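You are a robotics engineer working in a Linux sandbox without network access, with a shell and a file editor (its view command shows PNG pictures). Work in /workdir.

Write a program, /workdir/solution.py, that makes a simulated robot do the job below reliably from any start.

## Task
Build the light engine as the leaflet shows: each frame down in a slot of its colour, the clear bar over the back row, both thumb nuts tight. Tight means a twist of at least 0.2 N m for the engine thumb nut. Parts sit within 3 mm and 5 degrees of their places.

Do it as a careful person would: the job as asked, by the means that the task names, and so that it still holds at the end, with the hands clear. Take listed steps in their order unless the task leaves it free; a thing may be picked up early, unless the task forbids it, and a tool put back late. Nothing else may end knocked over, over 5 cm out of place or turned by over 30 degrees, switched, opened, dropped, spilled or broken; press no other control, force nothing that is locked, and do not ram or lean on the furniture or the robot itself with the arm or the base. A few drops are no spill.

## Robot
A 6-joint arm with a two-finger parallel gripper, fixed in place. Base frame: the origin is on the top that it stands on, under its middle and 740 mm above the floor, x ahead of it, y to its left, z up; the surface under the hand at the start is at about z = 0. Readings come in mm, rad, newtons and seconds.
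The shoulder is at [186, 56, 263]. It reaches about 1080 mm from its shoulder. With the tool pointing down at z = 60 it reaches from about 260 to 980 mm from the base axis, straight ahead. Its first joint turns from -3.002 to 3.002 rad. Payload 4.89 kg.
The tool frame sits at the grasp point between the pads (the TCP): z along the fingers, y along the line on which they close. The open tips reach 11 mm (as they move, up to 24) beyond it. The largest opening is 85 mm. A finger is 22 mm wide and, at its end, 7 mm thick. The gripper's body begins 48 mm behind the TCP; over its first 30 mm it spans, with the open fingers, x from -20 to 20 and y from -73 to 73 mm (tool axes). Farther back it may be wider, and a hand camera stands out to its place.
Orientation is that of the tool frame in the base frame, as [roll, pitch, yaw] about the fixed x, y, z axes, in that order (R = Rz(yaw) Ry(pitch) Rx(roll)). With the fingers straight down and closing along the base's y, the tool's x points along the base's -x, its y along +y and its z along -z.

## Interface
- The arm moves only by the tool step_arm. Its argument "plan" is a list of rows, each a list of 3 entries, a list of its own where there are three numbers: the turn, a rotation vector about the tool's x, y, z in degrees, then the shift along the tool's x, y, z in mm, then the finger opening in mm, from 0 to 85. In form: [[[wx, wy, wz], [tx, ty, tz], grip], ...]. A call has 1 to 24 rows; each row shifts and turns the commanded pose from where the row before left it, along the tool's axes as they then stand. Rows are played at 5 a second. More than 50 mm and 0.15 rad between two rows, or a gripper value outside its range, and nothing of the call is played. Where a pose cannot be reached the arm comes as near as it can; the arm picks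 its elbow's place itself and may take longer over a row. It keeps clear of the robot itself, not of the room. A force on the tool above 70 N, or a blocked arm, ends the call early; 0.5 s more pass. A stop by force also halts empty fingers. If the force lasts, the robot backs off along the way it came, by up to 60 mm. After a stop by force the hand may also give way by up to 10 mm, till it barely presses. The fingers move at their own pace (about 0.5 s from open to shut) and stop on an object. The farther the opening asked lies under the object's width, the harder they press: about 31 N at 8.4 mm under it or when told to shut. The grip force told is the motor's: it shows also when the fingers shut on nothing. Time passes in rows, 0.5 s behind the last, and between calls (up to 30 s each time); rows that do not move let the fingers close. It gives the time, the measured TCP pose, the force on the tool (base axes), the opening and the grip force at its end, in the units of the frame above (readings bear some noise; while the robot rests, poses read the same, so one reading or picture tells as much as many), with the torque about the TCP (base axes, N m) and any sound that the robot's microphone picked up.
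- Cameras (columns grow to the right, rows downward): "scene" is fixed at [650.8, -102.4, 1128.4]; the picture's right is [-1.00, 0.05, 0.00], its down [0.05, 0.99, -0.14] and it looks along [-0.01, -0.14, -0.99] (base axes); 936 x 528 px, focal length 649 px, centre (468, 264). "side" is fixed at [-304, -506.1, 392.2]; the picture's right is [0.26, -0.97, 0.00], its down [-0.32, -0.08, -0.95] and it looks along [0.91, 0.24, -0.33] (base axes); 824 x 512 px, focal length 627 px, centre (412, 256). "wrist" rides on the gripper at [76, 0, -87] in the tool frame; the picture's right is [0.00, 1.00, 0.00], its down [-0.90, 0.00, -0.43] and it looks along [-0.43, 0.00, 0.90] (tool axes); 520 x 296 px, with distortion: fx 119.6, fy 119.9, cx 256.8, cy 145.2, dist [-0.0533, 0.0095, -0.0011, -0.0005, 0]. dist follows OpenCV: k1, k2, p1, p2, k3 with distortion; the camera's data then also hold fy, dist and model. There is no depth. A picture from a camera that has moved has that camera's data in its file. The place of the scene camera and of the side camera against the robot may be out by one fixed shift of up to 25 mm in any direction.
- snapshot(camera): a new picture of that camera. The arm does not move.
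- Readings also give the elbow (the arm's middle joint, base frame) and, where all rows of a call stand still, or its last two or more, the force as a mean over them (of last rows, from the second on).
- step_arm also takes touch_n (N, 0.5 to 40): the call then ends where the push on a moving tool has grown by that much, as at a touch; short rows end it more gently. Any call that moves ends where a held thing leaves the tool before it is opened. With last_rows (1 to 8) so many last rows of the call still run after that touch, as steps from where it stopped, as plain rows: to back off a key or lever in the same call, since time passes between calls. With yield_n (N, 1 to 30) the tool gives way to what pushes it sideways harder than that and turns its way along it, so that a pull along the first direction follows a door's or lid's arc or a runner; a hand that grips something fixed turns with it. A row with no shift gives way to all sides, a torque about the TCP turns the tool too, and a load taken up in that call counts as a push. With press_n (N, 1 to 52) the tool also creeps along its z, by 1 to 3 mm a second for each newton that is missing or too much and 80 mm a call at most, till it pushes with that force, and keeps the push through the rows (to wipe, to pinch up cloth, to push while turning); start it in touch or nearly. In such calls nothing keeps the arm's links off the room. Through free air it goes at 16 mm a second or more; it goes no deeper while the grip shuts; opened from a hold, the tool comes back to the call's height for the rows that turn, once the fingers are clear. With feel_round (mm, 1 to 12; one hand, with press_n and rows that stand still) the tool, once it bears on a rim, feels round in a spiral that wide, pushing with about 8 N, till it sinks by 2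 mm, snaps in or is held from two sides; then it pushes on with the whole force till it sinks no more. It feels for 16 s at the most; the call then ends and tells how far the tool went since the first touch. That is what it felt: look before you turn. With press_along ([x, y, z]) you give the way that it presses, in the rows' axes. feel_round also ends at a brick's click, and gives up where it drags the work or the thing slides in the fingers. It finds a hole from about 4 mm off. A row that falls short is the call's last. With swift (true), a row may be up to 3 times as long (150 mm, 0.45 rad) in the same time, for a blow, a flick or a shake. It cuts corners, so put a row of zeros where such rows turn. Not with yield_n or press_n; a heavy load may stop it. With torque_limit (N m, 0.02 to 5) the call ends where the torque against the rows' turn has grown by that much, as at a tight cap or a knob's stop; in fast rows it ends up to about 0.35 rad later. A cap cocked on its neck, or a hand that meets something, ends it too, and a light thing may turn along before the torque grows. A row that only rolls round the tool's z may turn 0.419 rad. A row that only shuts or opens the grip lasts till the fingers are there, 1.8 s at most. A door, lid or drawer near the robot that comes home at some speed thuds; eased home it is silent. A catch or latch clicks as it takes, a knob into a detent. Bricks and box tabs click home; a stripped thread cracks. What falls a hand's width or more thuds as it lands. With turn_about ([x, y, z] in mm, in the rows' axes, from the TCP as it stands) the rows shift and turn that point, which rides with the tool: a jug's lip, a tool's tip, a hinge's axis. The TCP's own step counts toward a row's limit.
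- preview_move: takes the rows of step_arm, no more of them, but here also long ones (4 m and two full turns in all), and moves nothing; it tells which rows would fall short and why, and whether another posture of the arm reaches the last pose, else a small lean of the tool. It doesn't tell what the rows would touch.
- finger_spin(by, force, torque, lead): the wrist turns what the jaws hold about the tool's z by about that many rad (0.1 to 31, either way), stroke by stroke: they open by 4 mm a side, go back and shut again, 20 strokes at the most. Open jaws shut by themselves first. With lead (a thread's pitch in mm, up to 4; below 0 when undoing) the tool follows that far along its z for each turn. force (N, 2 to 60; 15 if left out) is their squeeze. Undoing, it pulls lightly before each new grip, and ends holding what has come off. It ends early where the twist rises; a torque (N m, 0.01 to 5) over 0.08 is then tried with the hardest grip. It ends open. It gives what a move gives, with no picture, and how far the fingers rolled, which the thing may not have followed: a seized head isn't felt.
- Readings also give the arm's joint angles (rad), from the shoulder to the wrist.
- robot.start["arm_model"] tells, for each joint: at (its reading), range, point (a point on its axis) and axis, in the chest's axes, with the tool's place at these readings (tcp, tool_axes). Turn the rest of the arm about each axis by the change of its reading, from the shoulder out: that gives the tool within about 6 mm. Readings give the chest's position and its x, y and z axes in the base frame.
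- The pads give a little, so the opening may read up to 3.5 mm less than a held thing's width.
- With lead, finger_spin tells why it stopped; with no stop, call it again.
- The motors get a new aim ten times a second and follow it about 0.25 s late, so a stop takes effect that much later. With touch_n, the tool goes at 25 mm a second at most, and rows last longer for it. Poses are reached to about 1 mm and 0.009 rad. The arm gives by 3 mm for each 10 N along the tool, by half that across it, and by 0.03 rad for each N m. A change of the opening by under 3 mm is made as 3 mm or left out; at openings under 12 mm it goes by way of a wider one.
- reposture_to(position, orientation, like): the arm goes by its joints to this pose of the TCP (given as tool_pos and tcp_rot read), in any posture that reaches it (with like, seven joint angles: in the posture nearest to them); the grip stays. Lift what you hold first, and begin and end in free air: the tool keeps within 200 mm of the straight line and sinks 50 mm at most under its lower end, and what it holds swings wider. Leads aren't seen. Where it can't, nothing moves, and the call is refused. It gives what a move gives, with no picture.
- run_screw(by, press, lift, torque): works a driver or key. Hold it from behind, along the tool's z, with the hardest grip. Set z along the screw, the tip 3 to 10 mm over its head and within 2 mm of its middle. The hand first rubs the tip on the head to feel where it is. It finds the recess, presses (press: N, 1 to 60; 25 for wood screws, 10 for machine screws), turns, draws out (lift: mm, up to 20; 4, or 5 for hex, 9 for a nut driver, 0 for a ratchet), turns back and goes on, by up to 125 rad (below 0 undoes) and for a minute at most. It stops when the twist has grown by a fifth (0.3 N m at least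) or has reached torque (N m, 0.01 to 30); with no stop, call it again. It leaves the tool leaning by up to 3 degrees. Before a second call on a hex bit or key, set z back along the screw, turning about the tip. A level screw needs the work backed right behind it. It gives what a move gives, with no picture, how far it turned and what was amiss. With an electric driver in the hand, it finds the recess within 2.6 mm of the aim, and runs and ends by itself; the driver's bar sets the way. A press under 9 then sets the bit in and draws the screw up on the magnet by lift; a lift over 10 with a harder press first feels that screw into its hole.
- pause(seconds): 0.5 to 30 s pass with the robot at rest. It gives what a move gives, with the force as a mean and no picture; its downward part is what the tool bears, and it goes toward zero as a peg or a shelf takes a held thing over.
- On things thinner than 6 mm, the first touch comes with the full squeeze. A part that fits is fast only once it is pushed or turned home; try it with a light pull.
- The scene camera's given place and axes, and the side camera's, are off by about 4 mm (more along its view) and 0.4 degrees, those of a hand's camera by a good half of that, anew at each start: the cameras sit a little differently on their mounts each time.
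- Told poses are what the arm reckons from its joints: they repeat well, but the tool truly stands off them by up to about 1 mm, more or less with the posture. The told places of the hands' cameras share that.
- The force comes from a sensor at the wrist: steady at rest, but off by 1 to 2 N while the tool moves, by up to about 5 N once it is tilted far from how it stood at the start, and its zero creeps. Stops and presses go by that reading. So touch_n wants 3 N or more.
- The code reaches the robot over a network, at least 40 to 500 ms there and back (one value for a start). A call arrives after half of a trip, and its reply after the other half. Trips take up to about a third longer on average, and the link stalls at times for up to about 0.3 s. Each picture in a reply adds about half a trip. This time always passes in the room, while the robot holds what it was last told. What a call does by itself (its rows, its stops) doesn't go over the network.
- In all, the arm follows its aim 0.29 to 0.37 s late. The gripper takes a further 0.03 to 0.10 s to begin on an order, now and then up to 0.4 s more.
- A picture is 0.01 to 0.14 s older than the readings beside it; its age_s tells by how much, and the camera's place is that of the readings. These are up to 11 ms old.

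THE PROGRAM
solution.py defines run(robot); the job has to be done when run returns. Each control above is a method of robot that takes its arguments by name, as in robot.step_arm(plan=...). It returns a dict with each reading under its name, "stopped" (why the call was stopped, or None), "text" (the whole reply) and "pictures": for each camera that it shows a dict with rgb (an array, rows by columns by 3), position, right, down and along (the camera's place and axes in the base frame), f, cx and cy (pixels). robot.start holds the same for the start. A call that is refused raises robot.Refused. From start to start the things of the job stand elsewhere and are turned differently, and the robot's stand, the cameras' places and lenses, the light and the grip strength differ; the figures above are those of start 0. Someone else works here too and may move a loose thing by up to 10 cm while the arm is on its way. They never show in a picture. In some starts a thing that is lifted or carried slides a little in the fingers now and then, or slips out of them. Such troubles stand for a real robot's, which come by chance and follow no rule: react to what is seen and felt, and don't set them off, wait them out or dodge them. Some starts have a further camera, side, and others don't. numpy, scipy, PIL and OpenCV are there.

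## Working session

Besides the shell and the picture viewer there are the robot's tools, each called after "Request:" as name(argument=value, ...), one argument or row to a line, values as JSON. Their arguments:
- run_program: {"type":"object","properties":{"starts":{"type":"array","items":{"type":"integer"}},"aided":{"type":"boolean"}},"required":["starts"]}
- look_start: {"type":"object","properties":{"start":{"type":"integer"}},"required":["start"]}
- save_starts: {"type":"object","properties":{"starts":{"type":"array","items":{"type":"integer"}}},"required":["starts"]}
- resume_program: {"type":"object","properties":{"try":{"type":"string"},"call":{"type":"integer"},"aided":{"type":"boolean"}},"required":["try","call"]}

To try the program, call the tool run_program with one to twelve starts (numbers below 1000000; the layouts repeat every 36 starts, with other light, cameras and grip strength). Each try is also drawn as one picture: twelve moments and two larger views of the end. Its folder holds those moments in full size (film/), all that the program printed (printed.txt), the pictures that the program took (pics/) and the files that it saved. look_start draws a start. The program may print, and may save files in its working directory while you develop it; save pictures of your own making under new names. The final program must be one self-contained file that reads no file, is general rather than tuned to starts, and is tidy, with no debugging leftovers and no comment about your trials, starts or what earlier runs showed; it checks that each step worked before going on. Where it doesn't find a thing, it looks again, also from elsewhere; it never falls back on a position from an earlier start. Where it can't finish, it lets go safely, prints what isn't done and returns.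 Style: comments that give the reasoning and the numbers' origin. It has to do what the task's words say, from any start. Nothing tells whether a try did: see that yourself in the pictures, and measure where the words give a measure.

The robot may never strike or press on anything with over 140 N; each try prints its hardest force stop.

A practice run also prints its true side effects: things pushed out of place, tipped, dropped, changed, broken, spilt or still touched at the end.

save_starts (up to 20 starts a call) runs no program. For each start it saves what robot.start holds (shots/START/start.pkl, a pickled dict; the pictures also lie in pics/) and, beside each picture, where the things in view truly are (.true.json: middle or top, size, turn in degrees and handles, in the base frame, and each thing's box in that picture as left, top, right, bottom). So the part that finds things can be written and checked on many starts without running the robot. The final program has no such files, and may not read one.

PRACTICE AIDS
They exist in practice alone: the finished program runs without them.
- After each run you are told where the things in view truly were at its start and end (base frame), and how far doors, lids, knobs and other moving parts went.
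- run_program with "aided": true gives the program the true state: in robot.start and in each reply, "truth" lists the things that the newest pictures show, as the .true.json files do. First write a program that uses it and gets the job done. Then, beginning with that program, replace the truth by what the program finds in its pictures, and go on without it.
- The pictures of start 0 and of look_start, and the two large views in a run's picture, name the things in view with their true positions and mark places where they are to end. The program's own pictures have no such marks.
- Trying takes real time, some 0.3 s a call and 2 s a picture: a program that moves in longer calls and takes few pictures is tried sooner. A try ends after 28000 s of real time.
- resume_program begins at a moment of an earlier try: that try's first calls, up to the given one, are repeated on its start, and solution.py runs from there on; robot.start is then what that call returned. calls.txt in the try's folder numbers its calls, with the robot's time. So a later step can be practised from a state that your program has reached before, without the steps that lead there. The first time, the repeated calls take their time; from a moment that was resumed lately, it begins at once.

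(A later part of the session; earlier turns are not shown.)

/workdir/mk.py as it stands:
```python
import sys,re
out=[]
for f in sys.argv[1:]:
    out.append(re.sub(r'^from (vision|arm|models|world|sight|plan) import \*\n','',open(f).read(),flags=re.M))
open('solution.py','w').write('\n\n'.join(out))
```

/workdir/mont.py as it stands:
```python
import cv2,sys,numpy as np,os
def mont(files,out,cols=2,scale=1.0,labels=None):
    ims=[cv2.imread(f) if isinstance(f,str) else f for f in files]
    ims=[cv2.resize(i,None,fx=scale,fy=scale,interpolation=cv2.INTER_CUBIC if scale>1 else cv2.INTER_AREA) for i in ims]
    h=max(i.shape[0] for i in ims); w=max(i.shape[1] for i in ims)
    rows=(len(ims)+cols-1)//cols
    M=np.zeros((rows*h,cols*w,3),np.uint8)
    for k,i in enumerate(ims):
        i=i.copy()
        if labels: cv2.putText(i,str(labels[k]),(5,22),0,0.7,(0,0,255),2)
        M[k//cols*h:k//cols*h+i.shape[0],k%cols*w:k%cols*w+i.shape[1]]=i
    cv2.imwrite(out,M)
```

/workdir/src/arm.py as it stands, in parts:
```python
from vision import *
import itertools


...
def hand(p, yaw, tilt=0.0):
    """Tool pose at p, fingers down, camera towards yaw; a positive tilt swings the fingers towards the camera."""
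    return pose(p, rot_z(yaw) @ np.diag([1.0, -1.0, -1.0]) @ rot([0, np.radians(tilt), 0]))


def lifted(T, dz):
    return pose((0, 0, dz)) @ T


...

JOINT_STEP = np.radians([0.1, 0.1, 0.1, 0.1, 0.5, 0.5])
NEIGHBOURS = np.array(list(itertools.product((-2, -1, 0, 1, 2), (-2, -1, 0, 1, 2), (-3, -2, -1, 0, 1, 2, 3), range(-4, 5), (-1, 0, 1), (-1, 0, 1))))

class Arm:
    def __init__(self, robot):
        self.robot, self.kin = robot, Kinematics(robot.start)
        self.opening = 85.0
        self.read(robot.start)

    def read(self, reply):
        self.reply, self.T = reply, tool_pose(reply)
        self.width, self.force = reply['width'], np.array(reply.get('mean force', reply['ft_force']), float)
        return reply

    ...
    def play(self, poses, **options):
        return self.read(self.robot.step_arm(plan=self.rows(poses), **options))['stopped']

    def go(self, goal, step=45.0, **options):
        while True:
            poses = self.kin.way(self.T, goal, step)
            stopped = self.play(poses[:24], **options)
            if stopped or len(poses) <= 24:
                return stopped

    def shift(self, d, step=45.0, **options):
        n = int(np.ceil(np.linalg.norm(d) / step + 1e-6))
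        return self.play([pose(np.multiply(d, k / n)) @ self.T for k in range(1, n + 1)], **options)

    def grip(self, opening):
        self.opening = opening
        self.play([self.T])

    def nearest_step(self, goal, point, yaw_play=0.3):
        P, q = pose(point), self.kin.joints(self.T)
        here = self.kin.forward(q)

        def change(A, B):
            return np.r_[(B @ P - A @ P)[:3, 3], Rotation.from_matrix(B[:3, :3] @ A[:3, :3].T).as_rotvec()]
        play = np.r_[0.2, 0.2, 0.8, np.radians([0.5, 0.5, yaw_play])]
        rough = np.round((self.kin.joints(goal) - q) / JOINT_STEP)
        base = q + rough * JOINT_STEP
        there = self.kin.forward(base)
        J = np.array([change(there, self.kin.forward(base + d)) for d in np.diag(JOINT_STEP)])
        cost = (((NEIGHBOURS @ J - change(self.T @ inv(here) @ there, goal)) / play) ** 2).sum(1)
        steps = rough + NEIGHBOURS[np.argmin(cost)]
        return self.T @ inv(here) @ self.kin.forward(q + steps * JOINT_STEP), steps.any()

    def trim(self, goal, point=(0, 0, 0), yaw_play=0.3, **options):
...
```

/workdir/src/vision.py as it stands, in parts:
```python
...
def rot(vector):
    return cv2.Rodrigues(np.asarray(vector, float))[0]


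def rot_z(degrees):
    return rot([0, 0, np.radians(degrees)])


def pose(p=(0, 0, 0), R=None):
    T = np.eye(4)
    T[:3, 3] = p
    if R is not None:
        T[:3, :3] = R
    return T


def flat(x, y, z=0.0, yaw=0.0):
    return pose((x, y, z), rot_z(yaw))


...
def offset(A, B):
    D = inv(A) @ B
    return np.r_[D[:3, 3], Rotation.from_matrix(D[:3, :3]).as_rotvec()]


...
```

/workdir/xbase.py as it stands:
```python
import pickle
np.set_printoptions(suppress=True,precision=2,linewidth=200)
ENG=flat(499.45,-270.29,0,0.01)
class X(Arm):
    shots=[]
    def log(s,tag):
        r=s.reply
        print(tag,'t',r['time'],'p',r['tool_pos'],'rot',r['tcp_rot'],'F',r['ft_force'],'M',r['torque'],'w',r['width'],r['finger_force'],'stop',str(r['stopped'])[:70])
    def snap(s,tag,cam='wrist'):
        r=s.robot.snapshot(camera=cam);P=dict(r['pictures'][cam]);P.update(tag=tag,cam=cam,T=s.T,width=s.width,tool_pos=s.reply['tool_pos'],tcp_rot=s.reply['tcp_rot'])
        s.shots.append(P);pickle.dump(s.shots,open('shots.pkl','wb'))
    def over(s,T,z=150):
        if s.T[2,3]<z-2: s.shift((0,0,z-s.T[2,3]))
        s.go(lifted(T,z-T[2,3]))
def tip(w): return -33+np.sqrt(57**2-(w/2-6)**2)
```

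Request:
run_program(
  starts=[12],
)

```text
start 12: the program ran to its end; ended at 386 s after 234 calls; force stops 0; side effects: none; picture: runs/009_start12/film.png
truly, at the start (base frame, mm): relay lens middle [247.0, -410.0, 26.0], turned 20.0 degrees; red picture panel middle [235.0, -376.0, 31.0], turned 20.0 degrees; fold mirror middle [223.0, -342.0, 26.0], turned 20.0 degrees; purple dichroic mirror middle [211.0, -308.0, 26.0], turned 20.0 degrees; fold mirror middle [199.0, -274.0, 26.0], turned 20.0 degrees; relay lens middle [187.0, -240.0, 26.0], turned 20.0 degrees; green picture panel middle [175.0, -206.0, 31.0], turned 20.0 degrees; lens array middle [749.0, -402.0, 26.0], turned 1.0 degrees; fold mirror middle [748.0, -366.0, 26.0], turned 1.0 degrees; blue picture panel middle [748.0, -330.0, 31.0], turned 1.0 degrees; polarising plate middle [747.0, -294.0, 26.0], turned 1.0 degrees; yellow dichroic mirror middle [746.0, -258.0, 26.0], turned 1.0 degrees; lens array middle [745.0, -222.0, 26.0], turned 1.0 degrees; condenser lens middle [744.0, -186.0, 26.0], turned 1.0 degrees; combining prism middle [146.0, -485.0, 17.0], turned 37.0 degrees; flanged zoom lens middle [902.0, -254.0, 24.0], turned 91.0 degrees
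truly, at the end (base frame, mm): relay lens middle [247.0, -410.0, 26.0], turned 20.0 degrees; red picture panel middle [235.0, -376.0, 31.0], turned 20.0 degrees; fold mirror middle [223.0, -342.0, 26.0], turned 20.0 degrees; purple dichroic mirror middle [211.0, -308.0, 26.0], turned 20.0 degrees; fold mirror middle [199.0, -274.0, 26.0], turned 20.0 degrees; relay lens middle [187.0, -240.0, 26.0], turned 20.0 degrees; green picture panel middle [175.0, -206.0, 31.0], turned 20.0 degrees; lens array middle [638.0, -194.0, 32.0], turned -90.0 degrees; fold mirror middle [748.0, -366.0, 26.0], turned 1.0 degrees; blue picture panel middle [748.0, -330.0, 31.0], turned 1.0 degrees; polarising plate middle [747.0, -294.0, 26.0], turned 1.0 degrees; yellow dichroic mirror middle [746.0, -258.0, 26.0], turned 1.0 degrees; lens array middle [612.0, -194.0, 32.0], turned 90.0 degrees; condenser lens middle [744.0, -186.0, 26.0], turned 1.0 degrees; combining prism middle [448.0, -270.0, 29.0], turned 90.0 degrees; flanged zoom lens middle [902.0, -254.0, 24.0], turned 91.0 degrees
1] [-0.08, 0.05, 0.01] stopped in row 19: t
(-1.6, 0, 0) err [-1.37  0.06] [-0.02 -0.    0.08] end [ 0.23 -0.86 -0.1 ] F [ 0.  -2.6  1.3] [-0.19, 0.0, 0.02] stopped in row 19: t
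(0, 1, 0) err [-0.17  0.77] [-0.03 -0.    0.14] end [ 0.53  0.54 -6.7 ] F [1.  0.5 0.7] [-0.07, 0.03, 0.02] stopped in row 14: t
(0, -1, 0) err [ 0.44 -0.97] [-0.21  0.11  0.02] end [ 0.23 -0.86 -0.1 ] F [0.8 1.  0.6] [-0.14, 0.1, 0.0] stopped in row 19: t
(0, 1.6, 0) err [0.61 2.04] [-0.32  0.4   0.02] end [  0.13   0.94 -18.2 ] F [1.9 0.5 0.7] [-0.07, 0.01, -0.02] stopped in row 8: th
(0, -1.6, 0) err [-0.08 -1.5 ] [ 0.03 -0.11  0.19] end [  0.13  -1.16 -17.6 ] F [0.1 0.4 0.9] [-0.14, -0.01, -0.01] stopped in row 8: th
(0, 0, 0) err [-0.08 -0.53] [ 0.38 -0.11  0.08] end [ 0.23 -0.56 -5.  ] F [-0.2 -0.3  0.3] [-0.14, -0.03, 0.0] stopped in row 16: t
released t 281.5 p [611.9, -193.5, 72.7] rot [-3.136, 0.005, -1.572] F [0.6, 0.7, 0.5] M [-0.1, 0.1, 0.0] w 14.8 0.0 stop None
at t 302.8 p [145.2, -484.9, 46.6] rot [-3.142, 0.0, -2.499] F [0.7, 0.5, 0.4] M [-0.07, 0.1, -0.01] w 44.0 0.0 stop None
gripped t 305.0 p [145.4, -484.6, 47.3] rot [-3.142, 0.0, -2.499] F [0.1, 0.7, 0.6] M [-0.1, -0.01, -0.01] w 30.0 35.3 stop None
lifted t 307.7 p [145.3, -484.4, 67.2] rot [-3.142, 0.0, -2.499] F [0.7, 0.3, -1.0] M [-0.07, 0.1, -0.01] w 30.0 36.0 stop None
(0, 0, 0) err [ 0.29 -0.32] [0.09 0.23 0.08] end [ 0.3  -0.05  0.4 ] F [0.7 0.5 1.1] [-0.07, 0.09, 0.01] stopped in row 11: t
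(1, 0, 0) err [ 1.2  -0.02] [0.09 0.11 0.14] end [ 0.2  -0.25  0.3 ] F [0.6 0.5 1.3] [-0.03, 0.08, 0.02] stopped in row 11: t
(-1, 0, 0) err [-1.   -0.12] [0.09 0.11 0.08] end [-0.5  -0.15 -0.1 ] F [ 0.4 -0.3  1.5] [-0.04, 0.04, 0.02] stopped in row 11: t
(1.6, 0, 0) err [ 1.81 -0.42] [ 0.09 -0.11  0.08] end [ 0.8  -0.55 -3.5 ] F [0.4 1.1 0.1] [-0.01, 0.05, 0.01] stopped in row 8: th
(0, 1, 0) err [-0.33  1.41] [-0.32 -0.29  0.02] end [ 0.2   0.85 -4.9 ] F [3.  0.5 0.5] [-0.1, 0.05, 0.04] stopped in row 8: th
(0, -1, 0) err [ 0.06 -0.77] [-0.09 -0.17 -0.09] end [ 0.3  -0.75  0.2 ] F [0.5 0.3 1.1] [-0.07, 0.04, 0.02] stopped in row 11: t
(0, 1.6, 0) err [-0.86  1.62] [-0.09  0.29 -0.09] end [-0.9   0.95 -5.4 ] F [2.7 0.5 0.9] [-0.06, -0.09, -0.04] stopped in row 8: th
(0, 0, 0) err [-0.04  0.03] [-0.09 -0.17 -0.38] end [ 0.1  -0.25  0.3 ] F [0.8 0.4 1.2] [-0.1, 0.06, 0.0] stopped in row 11: t
released t 381.2 p [447.7, -270.4, 59.2] rot [3.14, 0.001, -1.562] F [0.6, 0.6, 1.0] M [-0.1, 0.08, 0.0] w 37.9 0.0 stop None
```

View /workdir/v/a.png

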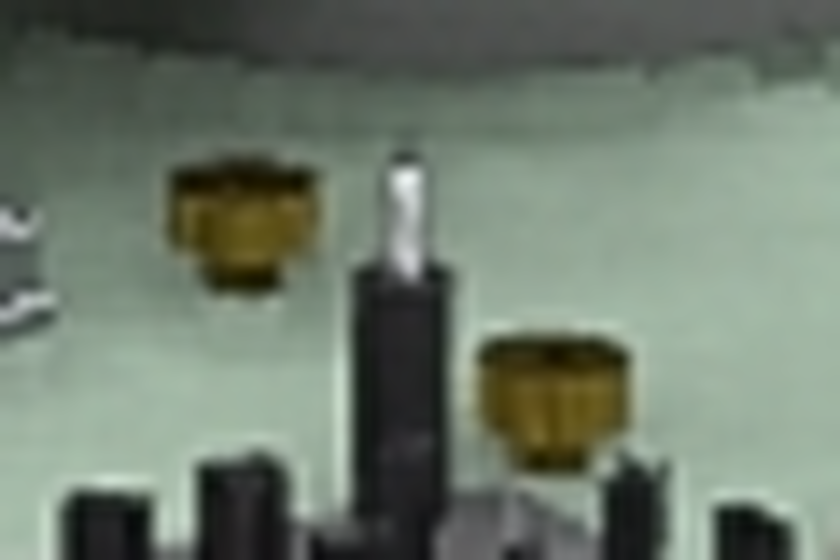

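```bash
cd /workdir; cut -c1-150 runs/009_start12/printed.txt | head -28; python3 - <<'E'
from model2 import *
S=pickle.load(open('runs/009_start12/shots.pkl','rb'))
print([(i,s['tag']) for i,s in enumerate(S) if 'hover' not in s['tag']])
mont([S[i]['rgb'][60:260,130:390,::-1] for i in (0,1,2,17,18,19,30,31,32)],'v/a.png',3,2.5)
E
```

```text
at t 18.2 p [748.7, -401.6, 57.2] rot [3.141, 0.007, -1.548] F [0.5, 0.5, 0.1] M [-0.1, 0.06, 0.01] w 46.1 0.1 stop None
gripped t 20.4 p [748.8, -401.6, 57.2] rot [3.141, 0.007, -1.548] F [0.3, 0.4, 0.3] M [-0.08, 0.06, 0.01] w 36.0 36.2 stop None
lifted t 23.1 p [748.3, -401.5, 77.3] rot [3.141, 0.007, -1.548] F [0.4, 0.5, -0.5] M [-0.08, 0.06, 0.0] w 36.0 36.0 stop None
(0, 0, 0) err [-0.06 -0.42] [ 0.21 -0.   -0.02] end [-0.36  0.27 -8.7 ] F [1.1 1.  0.4] [-0.13, -0.05, -0.01] stopped in row 13: t
(1, 0, 0) err [ 1.69 -0.22] [ 0.21  0.29 -0.02] end [  0.44  -0.23 -18.5 ] F [2.  0.6 0.4] [-0.09, 0.0, -0.03] stopped in row 8: th
(-1, 0, 0) err [-1.06  0.55] [-0.32 -0.    0.04] end [-0.46  0.37 -0.4 ] F [0.3 0.8 1.4] [-0.15, 0.05, 0.01] stopped in row 19: t
(1.6, 0, 0) err [1.44 0.18] [0.21 0.   0.04] end [  0.34  -0.13 -17.3 ] F [ 0.8  0.7 -0.8] [-0.06, -0.03, 0.01] stopped in row 8: th
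(-1.6, 0, 0) err [-0.66 -0.42] [ 0.09  0.23 -0.37] end [ -0.56  -0.13 -17.3 ] F [-0.2  0.7 -0.3] [-0.1, 0.08, -0.01] stopped in row 8: th
(2.5, 0, 0) err [1.59 0.02] [ 0.61  0.17 -0.43] end [  0.74   0.57 -18.8 ] F [2.5 0.9 0.1] [-0.11, -0.12, -0.04] stopped in row 8: th
(0, 1, 0) err [-0.32  1.03] [ 0.03 -0.29  0.22] end [-0.26  0.17 -0.4 ] F [0.7 0.9 1.7] [-0.14, 0.07, 0.0] stopped in row 19: t
(0, -1, 0) err [-0.62 -1.  ] [-0.03 -0.29  0.22] end [ -0.16  -0.33 -17.2 ] F [ 0.1  1.3 -0.1] [-0.04, 0.03, 0.0] stopped in row 8: th
(0, 1.6, 0) err [-0.42  1.63] [ 0.03 -0.29  0.22] end [ -0.26   0.57 -17.3 ] F [ 0.5  0.  -0.4] [-0.17, 0.1, 0.0] stopped in row 8: th
(0, -1.6, 0) err [ 0.7  -1.67] [0.72 0.4  0.21] end [  0.34  -0.33 -18.3 ] F [1.  1.3 0.9] [-0.03, 0.0, -0.01] stopped in row 8: th
(0, 2.5, 0) err [0.23 1.28] [ 0.09 -0.11  0.22] end [-0.16  0.77 -0.3 ] F [ 0.9 -2.7  1.3] [-0.16, 0.1, 0.01] stopped in row 19: t
(0, 0, 2) err [0.22 0.09] [-0.26 -0.23  1.93] end [ -0.06  -0.23 -17.7 ] F [0.6 0.  1.1] [-0.03, 0.03, 0.07] stopped in row 8: th
(0, 0, 4) err [0.08 0.07] [-0.22  0.28  4.11] end [ -0.36  -0.33 -18.9 ] F [0.6 0.4 1.1] [-0.06, 0.06, 0.08] stopped in row 7: th
(0, 0, 0) err [-0.41  0.91] [-0.61  0.29 -0.02] end [-0.56 -0.03 -0.4 ] F [0.6 0.8 1.3] [-0.16, 0.06, 0.02] stopped in row 19: t
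released t 149.9 p [638.0, -194.3, 63.4] rot [3.131, -0.005, -3.141] F [0.4, 0.9, 0.5] M [-0.14, 0.05, 0.01] w 44.8 0.0 stop None
at t 168.2 p [743.7, -221.1, 61.4] rot [3.128, 0.009, -3.121] F [0.1, 0.8, 0.4] M [-0.12, 0.01, -0.01] w 16.0 0.0 stop None
gripped t 169.6 p [743.7, -221.1, 61.3] rot [3.128, 0.009, -3.121] F [0.2, 0.5, 0.3] M [-0.17, 0.01, 0.01] w 6.0 33.9 stop None
lifted t 172.4 p [743.8, -221.2, 80.7] rot [3.128, 0.009, -3.121] F [0.4, 0.6, -0.5] M [-0.1, 0.05, -0.02] w 6.0 34.3 stop None
(0, 0, 0) err [-0.07  0.23] [ 0.32 -0.   -0.26] end [ 0.43 -0.26 -0.2 ] F [0.5 0.7 0.9] [-0.07, 0.06, 0.0] stopped in row 19: t
(1, 0, 0) err [ 1.83 -0.27] [-0.09  0.63  0.08] end [ 0.63 -0.06 -0.3 ] F [0.2 1.8 0.9] [-0.02, 0.03, 0.0] stopped in row 19: t
(-1, 0, 0) err [-0.46  0.22] [-0.09  0.11 -0.38] end [ 0.13 -0.56 -0.2 ] F [0.8 0.3 0.9] [-0.15, 0.11, 0.0] stopped in row 19: t
(1.6, 0, 0) err [ 0.93 -0.54] [-0.02 -0.52  0.08] end [ 1.23 -0.06  0.2 ] F [0.6 0.5 1.1] [-0.08, 0.05, 0.01] stopped in row 19: t
(-1.6, 0, 0) err [-1.37  0.06] [-0.02 -0.    0.08] end [ 0.23 -0.86 -0.1 ] F [ 0.  -2.6  1.3] [-0.19, 0.0, 0.02] stopped in row 19: t
(0, 1, 0) err [-0.17  0.77] [-0.03 -0.    0.14] end [ 0.53  0.54 -6.7 ] F [1.  0.5 0.7] [-0.07, 0.03, 0.02] stopped in row 14: t
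(0, -1, 0) err [ 0.44 -0.97] [-0.21  0.11  0.02] end [ 0.23 -0.86 -0.1 ] F [0.8 1.  0.6] [-0.14, 0.1, 0.0] stopped in row 19: t
[(0, 'prepick'), (1, 'gripped'), (16, 'after'), (17, 'prepick'), (18, 'gripped'), (29, 'after'), (30, 'prepick'), (31, 'gripped'), (40, 'after')]
```

View /workdir/v/a.png

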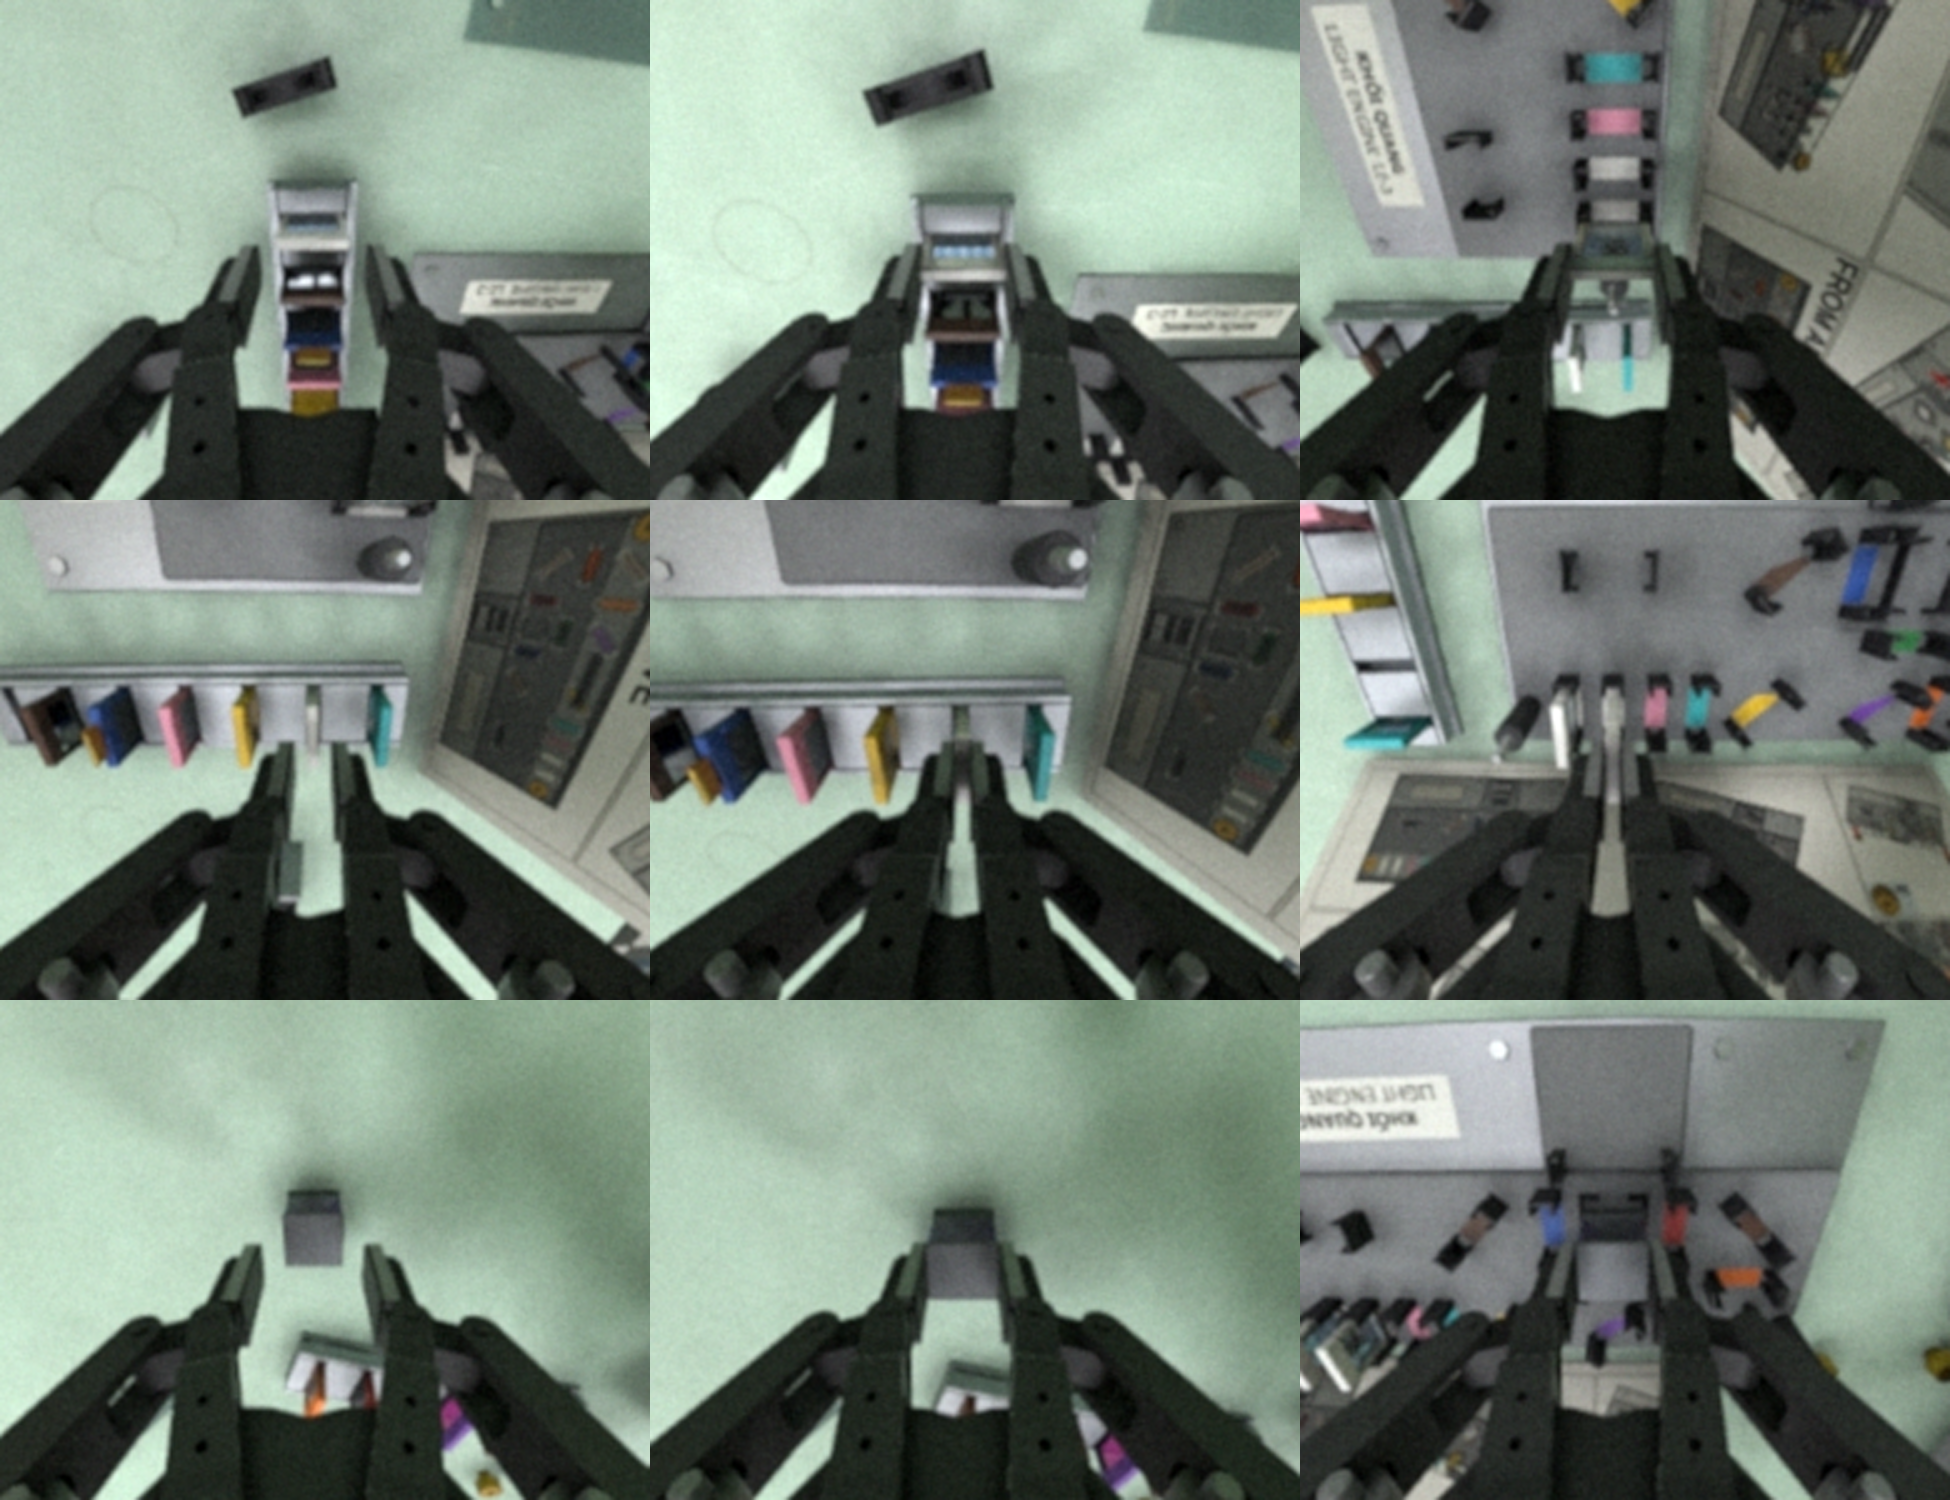

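```bash
cd /workdir; python3 - <<'E'
import pickle,numpy as np
np.set_printoptions(suppress=True,linewidth=200)
L=pickle.load(open('runs/006_start12/log.pkl','rb'))
for i,l in enumerate(L):
    if 24<=i<72 or 82<=i<104: print(l[0],l[1][2],l[2],l[3],l[4],np.round(np.degrees(np.delete(l[5],2)),2))
E
```

```text
t1 0 [0, 0.25, 0] [500.9, -450.5, 119.3] [-3.141, -0.005, -1.569] [ -57.81   31.91  100.32  132.41   90.18 -147.88]
t1 0 [0, 0.25, 0] [499.7, -450.7, 119.5] [-3.141, -0.005, -1.569] [ -57.93   31.8   100.38  132.41   90.18 -147.99]
t1 0 [0, 0.25, 0] [499.7, -450.7, 119.5] [-3.141, -0.005, -1.569] [ -57.93   31.8   100.38  132.41   90.18 -147.99]
t1 0 [0, 0.25, 0] [499.7, -450.7, 119.5] [-3.141, -0.005, -1.569] [ -57.93   31.8   100.38  132.41   90.18 -147.99]
t1 0 [0, 0.25, 0] [499.7, -450.6, 119.5] [-3.141, -0.005, -1.569] [ -57.93   31.8   100.38  132.41   90.18 -147.99]
t1 0 [0, 0.25, 0] [499.7, -450.7, 119.5] [-3.141, -0.005, -1.569] [ -57.93   31.8   100.38  132.41   90.18 -147.99]
t1 0 [0, 0.25, 0] [498.9, -450.6, 119.2] [-3.141, -0.005, -1.569] [ -57.98   31.68  100.5   132.53   90.18 -148.11]
t1 0 [0, 0.25, 0] [498.9, -450.6, 119.2] [-3.141, -0.005, -1.569] [ -57.98   31.68  100.5   132.53   90.18 -148.11]
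t1 0 [0, 0.25, 0] [498.9, -450.6, 119.2] [-3.141, -0.005, -1.569] [ -57.98   31.68  100.5   132.53   90.18 -148.11]
t1 0 [0, 0.25, 0] [498.9, -450.6, 119.2] [-3.141, -0.005, -1.569] [ -57.98   31.68  100.5   132.53   90.18 -148.11]
t1 0 [0, 0.25, 0] [498.9, -450.6, 119.2] [-3.141, -0.005, -1.569] [ -57.98   31.68  100.5   132.53   90.18 -148.11]
t1 0 [0, 0.25, 0] [497.8, -450.6, 119.4] [-3.141, -0.005, -1.569] [ -58.1    31.68  100.73  132.58   90.18 -148.11]
t1 0 [0, -0.25, 0] [497.8, -450.6, 119.3] [-3.141, -0.005, -1.569] [ -58.1    31.68  100.73  132.58   90.18 -148.11]
t1 0 [0, -0.25, 0] [498.9, -450.5, 119.2] [-3.141, -0.005, -1.569] [ -57.98   31.68  100.5   132.53   90.18 -147.99]
t1 0 [0, -0.25, 0] [498.8, -450.6, 119.2] [-3.141, -0.005, -1.569] [ -57.98   31.68  100.5   132.53   90.18 -148.11]
t1 0 [0, -0.25, 0] [498.8, -450.6, 119.2] [-3.141, -0.005, -1.569] [ -57.98   31.68  100.5   132.53   90.18 -148.11]
t1 0 [0, -0.25, 0] [498.8, -450.6, 119.2] [-3.141, -0.005, -1.569] [ -57.98   31.68  100.5   132.53   90.18 -148.11]
t1 0 [0, -0.25, 0] [498.8, -450.6, 119.2] [-3.141, -0.005, -1.569] [ -57.98   31.68  100.5   132.53   90.18 -148.11]
t1 0 [0, -0.25, 0] [499.7, -450.4, 119.1] [-3.141, -0.005, -1.569] [ -57.93   31.8   100.38  132.41   90.18 -147.99]
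t1 0 [0, -0.25, 0] [499.6, -450.5, 119.2] [-3.141, -0.005, -1.569] [ -57.93   31.8   100.38  132.53   90.18 -147.99]
t1 0 [0, -0.25, 0] [499.6, -450.5, 119.2] [-3.141, -0.005, -1.569] [ -57.93   31.8   100.38  132.53   90.18 -147.99]
t1 0 [0, -0.25, 0] [499.6, -450.5, 119.2] [-3.141, -0.005, -1.569] [ -57.93   31.8   100.38  132.53   90.18 -147.99]
t1 0 [0, -0.25, 0] [499.6, -450.5, 119.2] [-3.141, -0.005, -1.569] [ -57.93   31.8   100.38  132.53   90.18 -147.99]
t1 0 [0, -0.25, 0] [500.9, -450.4, 119.2] [-3.141, -0.005, -1.569] [ -57.81   31.91  100.32  132.41   90.18 -147.88]
t2 0 [0, 0, 0.25] [500.9, -450.4, 119.3] [-3.141, -0.005, -1.569] [ -57.81   31.91  100.32  132.41   90.18 -147.88]
t2 0 [0, 0, 0.25] [500.8, -450.4, 119.3] [-3.141, -0.005, -1.569] [ -57.81   31.91  100.32  132.41   90.18 -147.88]
t2 0 [0, 0, 0.25] [500.8, -450.5, 119.3] [-3.141, -0.005, -1.569] [ -57.81   31.91  100.32  132.41   90.18 -147.88]
t2 0 [0, 0, 0.25] [500.8, -450.4, 119.3] [-3.141, -0.005, -1.569] [ -57.81   31.91  100.32  132.41   90.18 -147.88]
t2 0 [0, 0, 0.25] [500.8, -450.4, 119.3] [-3.141, -0.005, -1.569] [ -57.81   31.91  100.32  132.41   90.18 -147.88]
t2 0 [0, 0, 0.25] [500.6, -450.6, 118.0] [-3.141, -0.005, -1.569] [ -57.81   32.03  100.32  132.53   90.18 -147.88]
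t2 0 [0, 0, 0.25] [500.6, -450.6, 118.0] [-3.141, -0.005, -1.569] [ -57.81   32.03  100.32  132.53   90.18 -147.88]
t2 0 [0, 0, 0.25] [500.6, -450.6, 118.0] [-3.141, -0.005, -1.569] [ -57.81   32.03  100.32  132.53   90.18 -147.88]
t2 0 [0, 0, 0.25] [500.6, -450.6, 118.0] [-3.141, -0.005, -1.569] [ -57.81   32.03  100.32  132.53   90.18 -147.88]
t2 0 [0, 0, 0.25] [500.6, -450.6, 118.0] [-3.141, -0.005, -1.569] [ -57.81   32.03  100.32  132.53   90.18 -147.88]
t2 0 [0, 0, 0.25] [500.9, -450.5, 117.0] [-3.141, -0.005, -1.569] [ -57.81   32.09  100.32  132.7    90.18 -147.88]
t2 0 [0, 0, 0.25] [500.9, -450.5, 117.1] [-3.141, -0.005, -1.569] [ -57.81   32.09  100.32  132.7    90.18 -147.88]
t2 0 [0, 0, -0.25] [500.9, -450.5, 117.1] [-3.141, -0.005, -1.569] [ -57.81   32.09  100.32  132.7    90.18 -147.88]
t2 0 [0, 0, -0.25] [500.9, -450.5, 117.1] [-3.141, -0.005, -1.569] [ -57.81   32.09  100.32  132.7    90.18 -147.88]
t2 0 [0, 0, -0.25] [501.0, -450.4, 118.0] [-3.141, -0.005, -1.569] [ -57.81   32.03  100.32  132.53   90.18 -147.88]
t2 0 [0, 0, -0.25] [501.0, -450.4, 117.9] [-3.141, -0.005, -1.569] [ -57.81   32.03  100.32  132.53   90.18 -147.88]
t2 0 [0, 0, -0.25] [501.0, -450.4, 118.0] [-3.141, -0.005, -1.569] [ -57.81   32.03  100.32  132.53   90.18 -147.88]
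t2 0 [0, 0, -0.25] [501.0, -450.4, 117.9] [-3.141, -0.005, -1.569] [ -57.81   32.03  100.32  132.53   90.18 -147.88]
t2 0 [0, 0, -0.25] [501.0, -450.4, 117.9] [-3.141, -0.005, -1.569] [ -57.81   32.03  100.32  132.53   90.18 -147.88]
t2 0 [0, 0, -0.25] [500.8, -450.6, 119.1] [-3.141, -0.005, -1.569] [ -57.81   31.91  100.32  132.41   90.18 -147.88]
t2 0 [0, 0, -0.25] [500.8, -450.6, 119.0] [-3.141, -0.005, -1.569] [ -57.81   31.91  100.32  132.41   90.18 -147.88]
t2 0 [0, 0, -0.25] [500.8, -450.6, 119.0] [-3.141, -0.005, -1.569] [ -57.81   31.91  100.32  132.41   90.18 -147.88]
t2 0 [0, 0, -0.25] [500.8, -450.6, 119.0] [-3.141, -0.005, -1.569] [ -57.81   31.91  100.32  132.41   90.18 -147.88]
t2 0 [0, 0, -0.25] [500.8, -450.6, 119.0] [-3.141, -0.005, -1.569] [ -57.81   31.91  100.32  132.41   90.18 -147.88]
rz -0.15 [0, 0, 0] [500.7, -450.3, 119.8] [3.141, -0.005, -1.595] [ -57.81   31.8   100.32  132.3    90.18 -146.39]
rz -0.15 [0, 0, 0] [500.7, -450.3, 119.8] [3.141, -0.005, -1.595] [ -57.81   31.8   100.32  132.3    90.18 -146.39]
rz -0.15 [0, 0, 0] [500.7, -450.3, 119.8] [-3.141, -0.005, -1.587] [ -57.81   31.8   100.32  132.3    90.18 -146.91]
rz -0.15 [0, 0, 0] [500.7, -450.3, 119.8] [-3.141, -0.005, -1.587] [ -57.81   31.8   100.32  132.3    90.18 -146.91]
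rz -0.15 [0, 0, 0] [500.7, -450.3, 119.8] [-3.141, -0.005, -1.587] [ -57.81   31.8   100.32  132.3    90.18 -146.91]
rz -0.15 [0, 0, 0] [500.7, -450.3, 119.8] [3.142, -0.005, -1.578] [ -57.81   31.8   100.32  132.3    90.18 -147.42]
rz -0.15 [0, 0, 0] [500.7, -450.3, 119.7] [3.142, -0.005, -1.578] [ -57.81   31.8   100.32  132.3    90.18 -147.42]
rz -0.15 [0, 0, 0] [500.7, -450.3, 119.8] [3.142, -0.005, -1.578] [ -57.81   31.8   100.32  132.3    90.18 -147.42]
rz -0.15 [0, 0, 0] [500.7, -450.3, 119.8] [3.142, -0.005, -1.578] [ -57.81   31.8   100.32  132.3    90.18 -147.42]
rz -0.15 [0, 0, 0] [500.7, -450.3, 119.7] [3.142, -0.005, -1.569] [ -57.81   31.8   100.32  132.3    90.18 -147.88]
dn 0 [0, 0, 20] [501.1, -450.6, 99.4] [3.142, -0.005, -1.569] [ -57.81   33.8   100.78  134.82   90.18 -147.88]
up 0 [0, 0, -20] [501.0, -450.6, 119.4] [3.142, -0.005, -1.569] [ -57.81   31.8   100.32  132.41   90.18 -147.88]
dn 0 [0, 0, 20] [500.8, -450.7, 100.0] [3.142, -0.005, -1.569] [ -57.81   33.69  100.78  134.7    90.18 -147.88]
up 0 [0, 0, -20] [500.8, -450.7, 119.3] [3.142, -0.005, -1.569] [ -57.81   31.91  100.32  132.41   90.18 -147.88]
dn 0 [0, 0, 20] [500.8, -450.4, 100.0] [3.142, -0.005, -1.569] [ -57.81   33.69  100.9   134.82   90.18 -147.88]
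up 0 [0, 0, -20] [500.8, -450.6, 119.6] [3.142, -0.005, -1.569] [ -57.81   31.8   100.32  132.41   90.18 -147.88]
dn 0 [0, 0, 20] [500.8, -450.6, 99.7] [3.142, -0.005, -1.569] [ -57.81   33.69  100.78  134.82   90.18 -147.88]
up 0 [0, 0, -20] [500.9, -450.2, 119.2] [3.142, -0.005, -1.569] [ -57.81   31.91  100.32  132.53   90.18 -147.88]
dn 0 [0, 0, 20] [500.5, -450.3, 99.6] [3.142, -0.005, -1.569] [ -57.81   33.69  100.9   134.82   90.18 -147.88]
up 0 [0, 0, -20] [500.8, -450.4, 119.6] [3.142, -0.005, -1.569] [ -57.81   31.8   100.32  132.41   90.18 -147.88]
dn 0 [0, 0, 20] [500.8, -450.5, 99.4] [3.142, -0.005, -1.569] [ -57.81   33.8   100.9   134.82   90.18 -147.88]
up 0 [0, 0, -20] [500.6, -450.4, 119.4] [3.142, -0.005, -1.569] [ -57.81   31.8   100.32  132.53   90.18 -147.88]
```

```bash
cd /workdir; python3 - <<'E'
s=open('src/arm.py').read()
i=s.index("    def nearest_step"); 
s=s[:i]+'''    def trim(self, goal, **options):
        for _ in range(3):
            miss = goal[:3, 3] - self.T[:3, 3]
            turn = Rotation.from_matrix(goal[:3, :3] @ self.T[:3, :3].T).as_rotvec()
            miss = np.where(np.abs(miss) > (0.6, 0.6, 1.0), np.round(miss), 0)
            turn = np.where(np.abs(turn) > np.radians((0.45, 0.45, 0.3)), turn, 0)
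            if not miss.any() and not turn.any():
                break
            if self.play([pose(self.T[:3, 3] + miss, rot(turn) @ self.T[:3, :3])], **options):
                return self.reply['stopped']
        return None
'''
i=s.index("JOINT_STEP =");j=s.index("class Arm")
s=s[:i]+s[j:]
s=s.replace("import itertools\n","")
open('src/arm.py','w').write(s)
E
sed -i 's/return -33+/return -32.7+/' xbase.py
cat > x3.py <<'E'
RR=flat(745.9,-293.8,0,1.3)
def pick(a,T,op,hold=0):
    a.grip(op); a.over(T,140); a.go(lifted(T,25)); a.trim(lifted(T,25)); a.snap('prepick'); a.go(T,5,touch_n=5); a.trim(T); a.log('at')
    a.grip(hold); a.log('gripped'); a.snap('gripped'); a.shift((0,0,20),5); a.log('lifted'); a.shift((0,0,80))
def trial(a,T,entry,offs,shots=True):
    for d in offs:
        G=T@pose((d[0],d[1],0),rot_z(d[2]))
        H=lifted(G,entry+4)
        a.go(H); a.trim(H); e=offset(T,a.T)
        if shots and d is offs[0]: a.snap('hover %s'%(d,))
        print(d,'err',e[:2],np.degrees(e[3:]),end=' ')
        for k in range(5):
            z=a.T[2,3]
            a.shift((0,0,T[2,3]-3-z),1.5,touch_n=6)
            print('|',offset(T,a.T)[:3].round(1),a.force,end=' ')
            if a.T[2,3]-T[2,3]<1 or z-a.T[2,3]<0.3: break
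        print()
        if d is not offs[-1]: a.shift((0,0,H[2,3]-a.T[2,3]),5)
def run(robot):
    a=X(robot)
    a.go(hand((456,-400,300),180))
    T=RR@hand((0,-108,57),-90); pick(a,T,46)
    T=ENG@hand((138,76,63),180); a.over(T,140)
    trial(a,T,21,[(0,0,0),(2,0,0),(-2,0,0),(3,0,0),(0,2,0),(0,-2,0),(0,3,0),(2,2,0),(0,0,4),(0,0,0)])
    a.grip(44); a.log('released'); a.shift((0,0,25),10)
    T=flat(760.9,-472.2,0,17.8)@hand((0,0,40-12+tip(12)),0+180); pick(a,T,24)
    T=ENG@hand((113,0,52-12+tip(12)),0); a.over(T,140)
    T=ENG@hand((113,0,52-12+tip(12)),180); a.over(T,140)
    trial(a,T,18,[(0,0,0),(2,0,0),(-2,0,0),(0,2,0),(0,-2,0),(0,0,0)])
    a.grip(20); a.log('released'); a.shift((0,0,25),10); a.snap('after')
    T=flat(901.3,-253.6,0,90.5)@hand((0,2,24-8+tip(36)),90); pick(a,T,54)
    T=ENG@hand((-52,-36-28+2,36-8+tip(36)),90); a.over(T,140)
    trial(a,T,21,[(0,0,0),(2,0,0),(-2,0,0),(0,2,0),(0,-2,0),(0,0,0)])
    a.grip(48); a.log('released'); a.shift((0,0,45),10); a.snap('after')
    T=flat(496.6,-501.2,0,-4.14)@hand((0,0,6+tip(12)),180); pick(a,T,26)
    T=ENG@hand((0,76,52.5+6+tip(12)),180); a.over(T,140)
    trial(a,T,19,[(0,0,0),(1,0,0),(-1,0,0),(2,0,0),(-2,0,0),(0,1,0),(0,-1,0),(0,2,0),(0,-2,0),(0,0,.5),(0,0,-.5),(0,0,0)])
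    a.grip(24); a.log('released'); a.shift((0,0,45),10); a.snap('after')
    T=hand((295.5,-144.3,9+tip(24)),-90); pick(a,T,42)
    T=ENG@hand((164,76,56.5+9+tip(24)),-90); a.over(T,150)
    H=lifted(T,20); a.go(H); a.trim(H); a.snap('nuthover'); a.log('hover')
    a.shift((0,0,-20),1,touch_n=5); a.log('touch'); a.snap('nuton')
    r=a.read(robot.finger_spin(by=6.28,force=15,lead=1.0)); print(r['text']); a.snap('spun'); a.snap('spun','side')
E
python3 mk.py src/vision.py src/arm.py xbase.py x3.py
```

```text
(no output)
```

Request:
run_program(
  starts=[12],
)

```text
start 12: the program ran to its end; ended at 435 s after 215 calls; force stops 0; side effects: none; picture: runs/010_start12/film.png
truly, at the start (base frame, mm): relay lens middle [247.0, -410.0, 26.0], turned 20.0 degrees; red picture panel middle [235.0, -376.0, 31.0], turned 20.0 degrees; fold mirror middle [223.0, -342.0, 26.0], turned 20.0 degrees; purple dichroic mirror middle [211.0, -308.0, 26.0], turned 20.0 degrees; fold mirror middle [199.0, -274.0, 26.0], turned 20.0 degrees; relay lens middle [187.0, -240.0, 26.0], turned 20.0 degrees; green picture panel middle [175.0, -206.0, 31.0], turned 20.0 degrees; lens array middle [749.0, -402.0, 26.0], turned 1.0 degrees; fold mirror middle [748.0, -366.0, 26.0], turned 1.0 degrees; blue picture panel middle [748.0, -330.0, 31.0], turned 1.0 degrees; polarising plate middle [747.0, -294.0, 26.0], turned 1.0 degrees; yellow dichroic mirror middle [746.0, -258.0, 26.0], turned 1.0 degrees; lens array middle [745.0, -222.0, 26.0], turned 1.0 degrees; condenser lens middle [744.0, -186.0, 26.0], turned 1.0 degrees; combining prism middle [146.0, -485.0, 17.0], turned 37.0 degrees; flanged zoom lens middle [902.0, -254.0, 24.0], turned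 91.0 degrees
truly, at the end (base frame, mm): relay lens middle [247.0, -410.0, 26.0], turned 20.0 degrees; red picture panel middle [235.0, -376.0, 31.0], turned 20.0 degrees; fold mirror middle [223.0, -342.0, 26.0], turned 20.0 degrees; purple dichroic mirror middle [211.0, -308.0, 26.0], turned 20.0 degrees; fold mirror middle [199.0, -274.0, 26.0], turned 20.0 degrees; relay lens middle [187.0, -240.0, 26.0], turned 20.0 degrees; green picture panel middle [175.0, -206.0, 31.0], turned 20.0 degrees; lens array middle [638.0, -194.0, 32.0], turned -90.0 degrees; fold mirror middle [748.0, -366.0, 26.0], turned 1.0 degrees; blue picture panel middle [748.0, -330.0, 31.0], turned 1.0 degrees; polarising plate middle [747.0, -294.0, 26.0], turned 1.0 degrees; yellow dichroic mirror middle [746.0, -258.0, 26.0], turned 1.0 degrees; lens array middle [745.0, -222.0, 26.0], turned 1.0 degrees; condenser lens middle [744.0, -186.0, 26.0], turned 1.0 degrees; combining prism middle [146.0, -485.0, 17.0], turned 37.0 degrees; flanged zoom lens middle [910.0, -315.0, 23.0], turned 6.0 degrees
14.0 35.3 stop None
(0, 0, 0) err [0.04 0.39] [-0.21  0.   -0.01] | [-0.3  0.3 -0.3] [0.1 0.6 3.1] 
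(1, 0, 0) err [1.14 0.49] [ 0.26  0.4  -0.01] | [ 0.6  0.2 -0.2] [-0.1  0.6  1.6] 
(-1, 0, 0) err [-1.06 -0.01] [-0.21 -0.11  0.04] | [ -1.1  -0.  -16.3] [ 0.4  0.7 -0.4] | [-1.  -0.  -0.2] [1.1 0.5 1.3] 
(2, 0, 0) err [2.14 0.09] [-0.21 -0.11  0.04] | [  1.1  -0.4 -16.4] [ 0.   0.9 -0.4] | [  1.1  -0.5 -15.9] [ 1.7  0.6 -0.2] | [ 1.3 -0.4 -0.1] [0.4 0.7 2.3] 
(-2, 0, 0) err [-2.56  0.59] [ 0.32 -0.29  0.04] | [ -2.4   0.6 -17. ] [0.6 0.7 1.6] | [ -2.7   0.5 -16.9] [0.4 0.  0.9] 
(0, 1, 0) err [0.54 1.49] [ 0.21 -0.17  0.04] | [0.3 1.1 0. ] [-0.6  0.8  2.8] 
(0, -1, 0) err [ 0.14 -1.31] [-0.32 -0.34  0.04] | [-0.2 -0.9  0. ] [0.3 0.1 0.2] 
(0, 2, 0) err [-0.16  2.29] [ 0.21  0.17 -0.02] | [ 0.   2.4 -8.7] [1.1 0.1 1.5] | [ 0.1  2.4 -8.6] [1.  0.5 1.6] 
(0, -2, 0) err [ 0.44 -2.01] [-0.21 -0.    0.04] | [-0.1 -1.6 -8.5] [0.2 0.5 1.4] | [-0.1 -1.6 -8.4] [0.  0.3 1.5] 
(0, 0, 0.5) err [0.04 0.09] [0.32 0.06 0.5 ] | [0.1 0.3 0.5] [1.2 0.  1.7] 
(0, 0, -0.5) err [ 0.44 -0.11] [-0.09  0.12 -0.71] | [ 0.6 -0.   0.6] [-0.1  0.9  2.2] 
(0, 0, 0) err [0.34 0.19] [ 0.03  0.23 -0.2 ] | [-0.7 -0.1  0.5] [0.  0.  2.1] 
released t 396.1 p [500.3, -194.4, 82.4] rot [-3.141, -0.002, -3.138] F [0.4, 0.3, 1.0] M [-0.06, 0.06, 0.02] w 23.9 0.0 stop None
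at t 413.6 p [295.4, -143.9, 58.8] rot [3.138, 0.0, -1.567] F [0.6, 0.3, 0.9] M [-0.06, 0.07, 0.0] w 42.0 0.0 stop None
gripped t 415.3 p [295.4, -143.9, 58.7] rot [3.138, 0.0, -1.567] F [0.5, 0.2, 1.0] M [-0.05, 0.06, 0.0] w 0.0 26.4 stop None
lifted t 418.0 p [295.3, -143.7, 78.4] rot [3.138, -0.002, -1.567] F [0.9, 0.5, 0.0] M [-0.09, 0.12, -0.03] w 0.0 26.6 stop None
hover t 424.9 p [663.9, -194.1, 109.7] rot [-3.136, 0.0, -1.567] F [0.6, 0.6, 0.8] M [-0.1, 0.08, 0.01] w 0.0 26.4 stop None
touch t 430.7 p [663.7, -194.4, 93.6] rot [-3.136, 0.0, -1.567] F [0.8, 0.7, 1.8] M [-0.11, 0.07, 0.01] w 0.0 26.8 stop stopped in row 20: the force on the tool changed by as much as was ask
time: 433.9
tool_pos: [663.7, -194.3, 93.6]
tcp_rot: [-3.136, 0.0, -1.567]
ft_force: [0.6, 0.9, 1.2]
mean force: [0.54, 0.95, 1.32]
torque: [-0.12, 0.08, 0.0]
width: 0.0
finger_force: 26.4
joint angles: [-0.525, 0.604, 0.0, 1.754, 2.363, 1.569, -2.1]
elbow: [272.9, -115.0, 613.1]
chest position: [0.2, -0.1, 263.0]
chest axes: [[1.0, 0.0, 0.0], [0.0, 1.0, 0.0], [0.0, 0.0, 1.0]]
fingers rolled: 0.0
strokes: 0
stopped: the jaws are shut, and hold nothing
```

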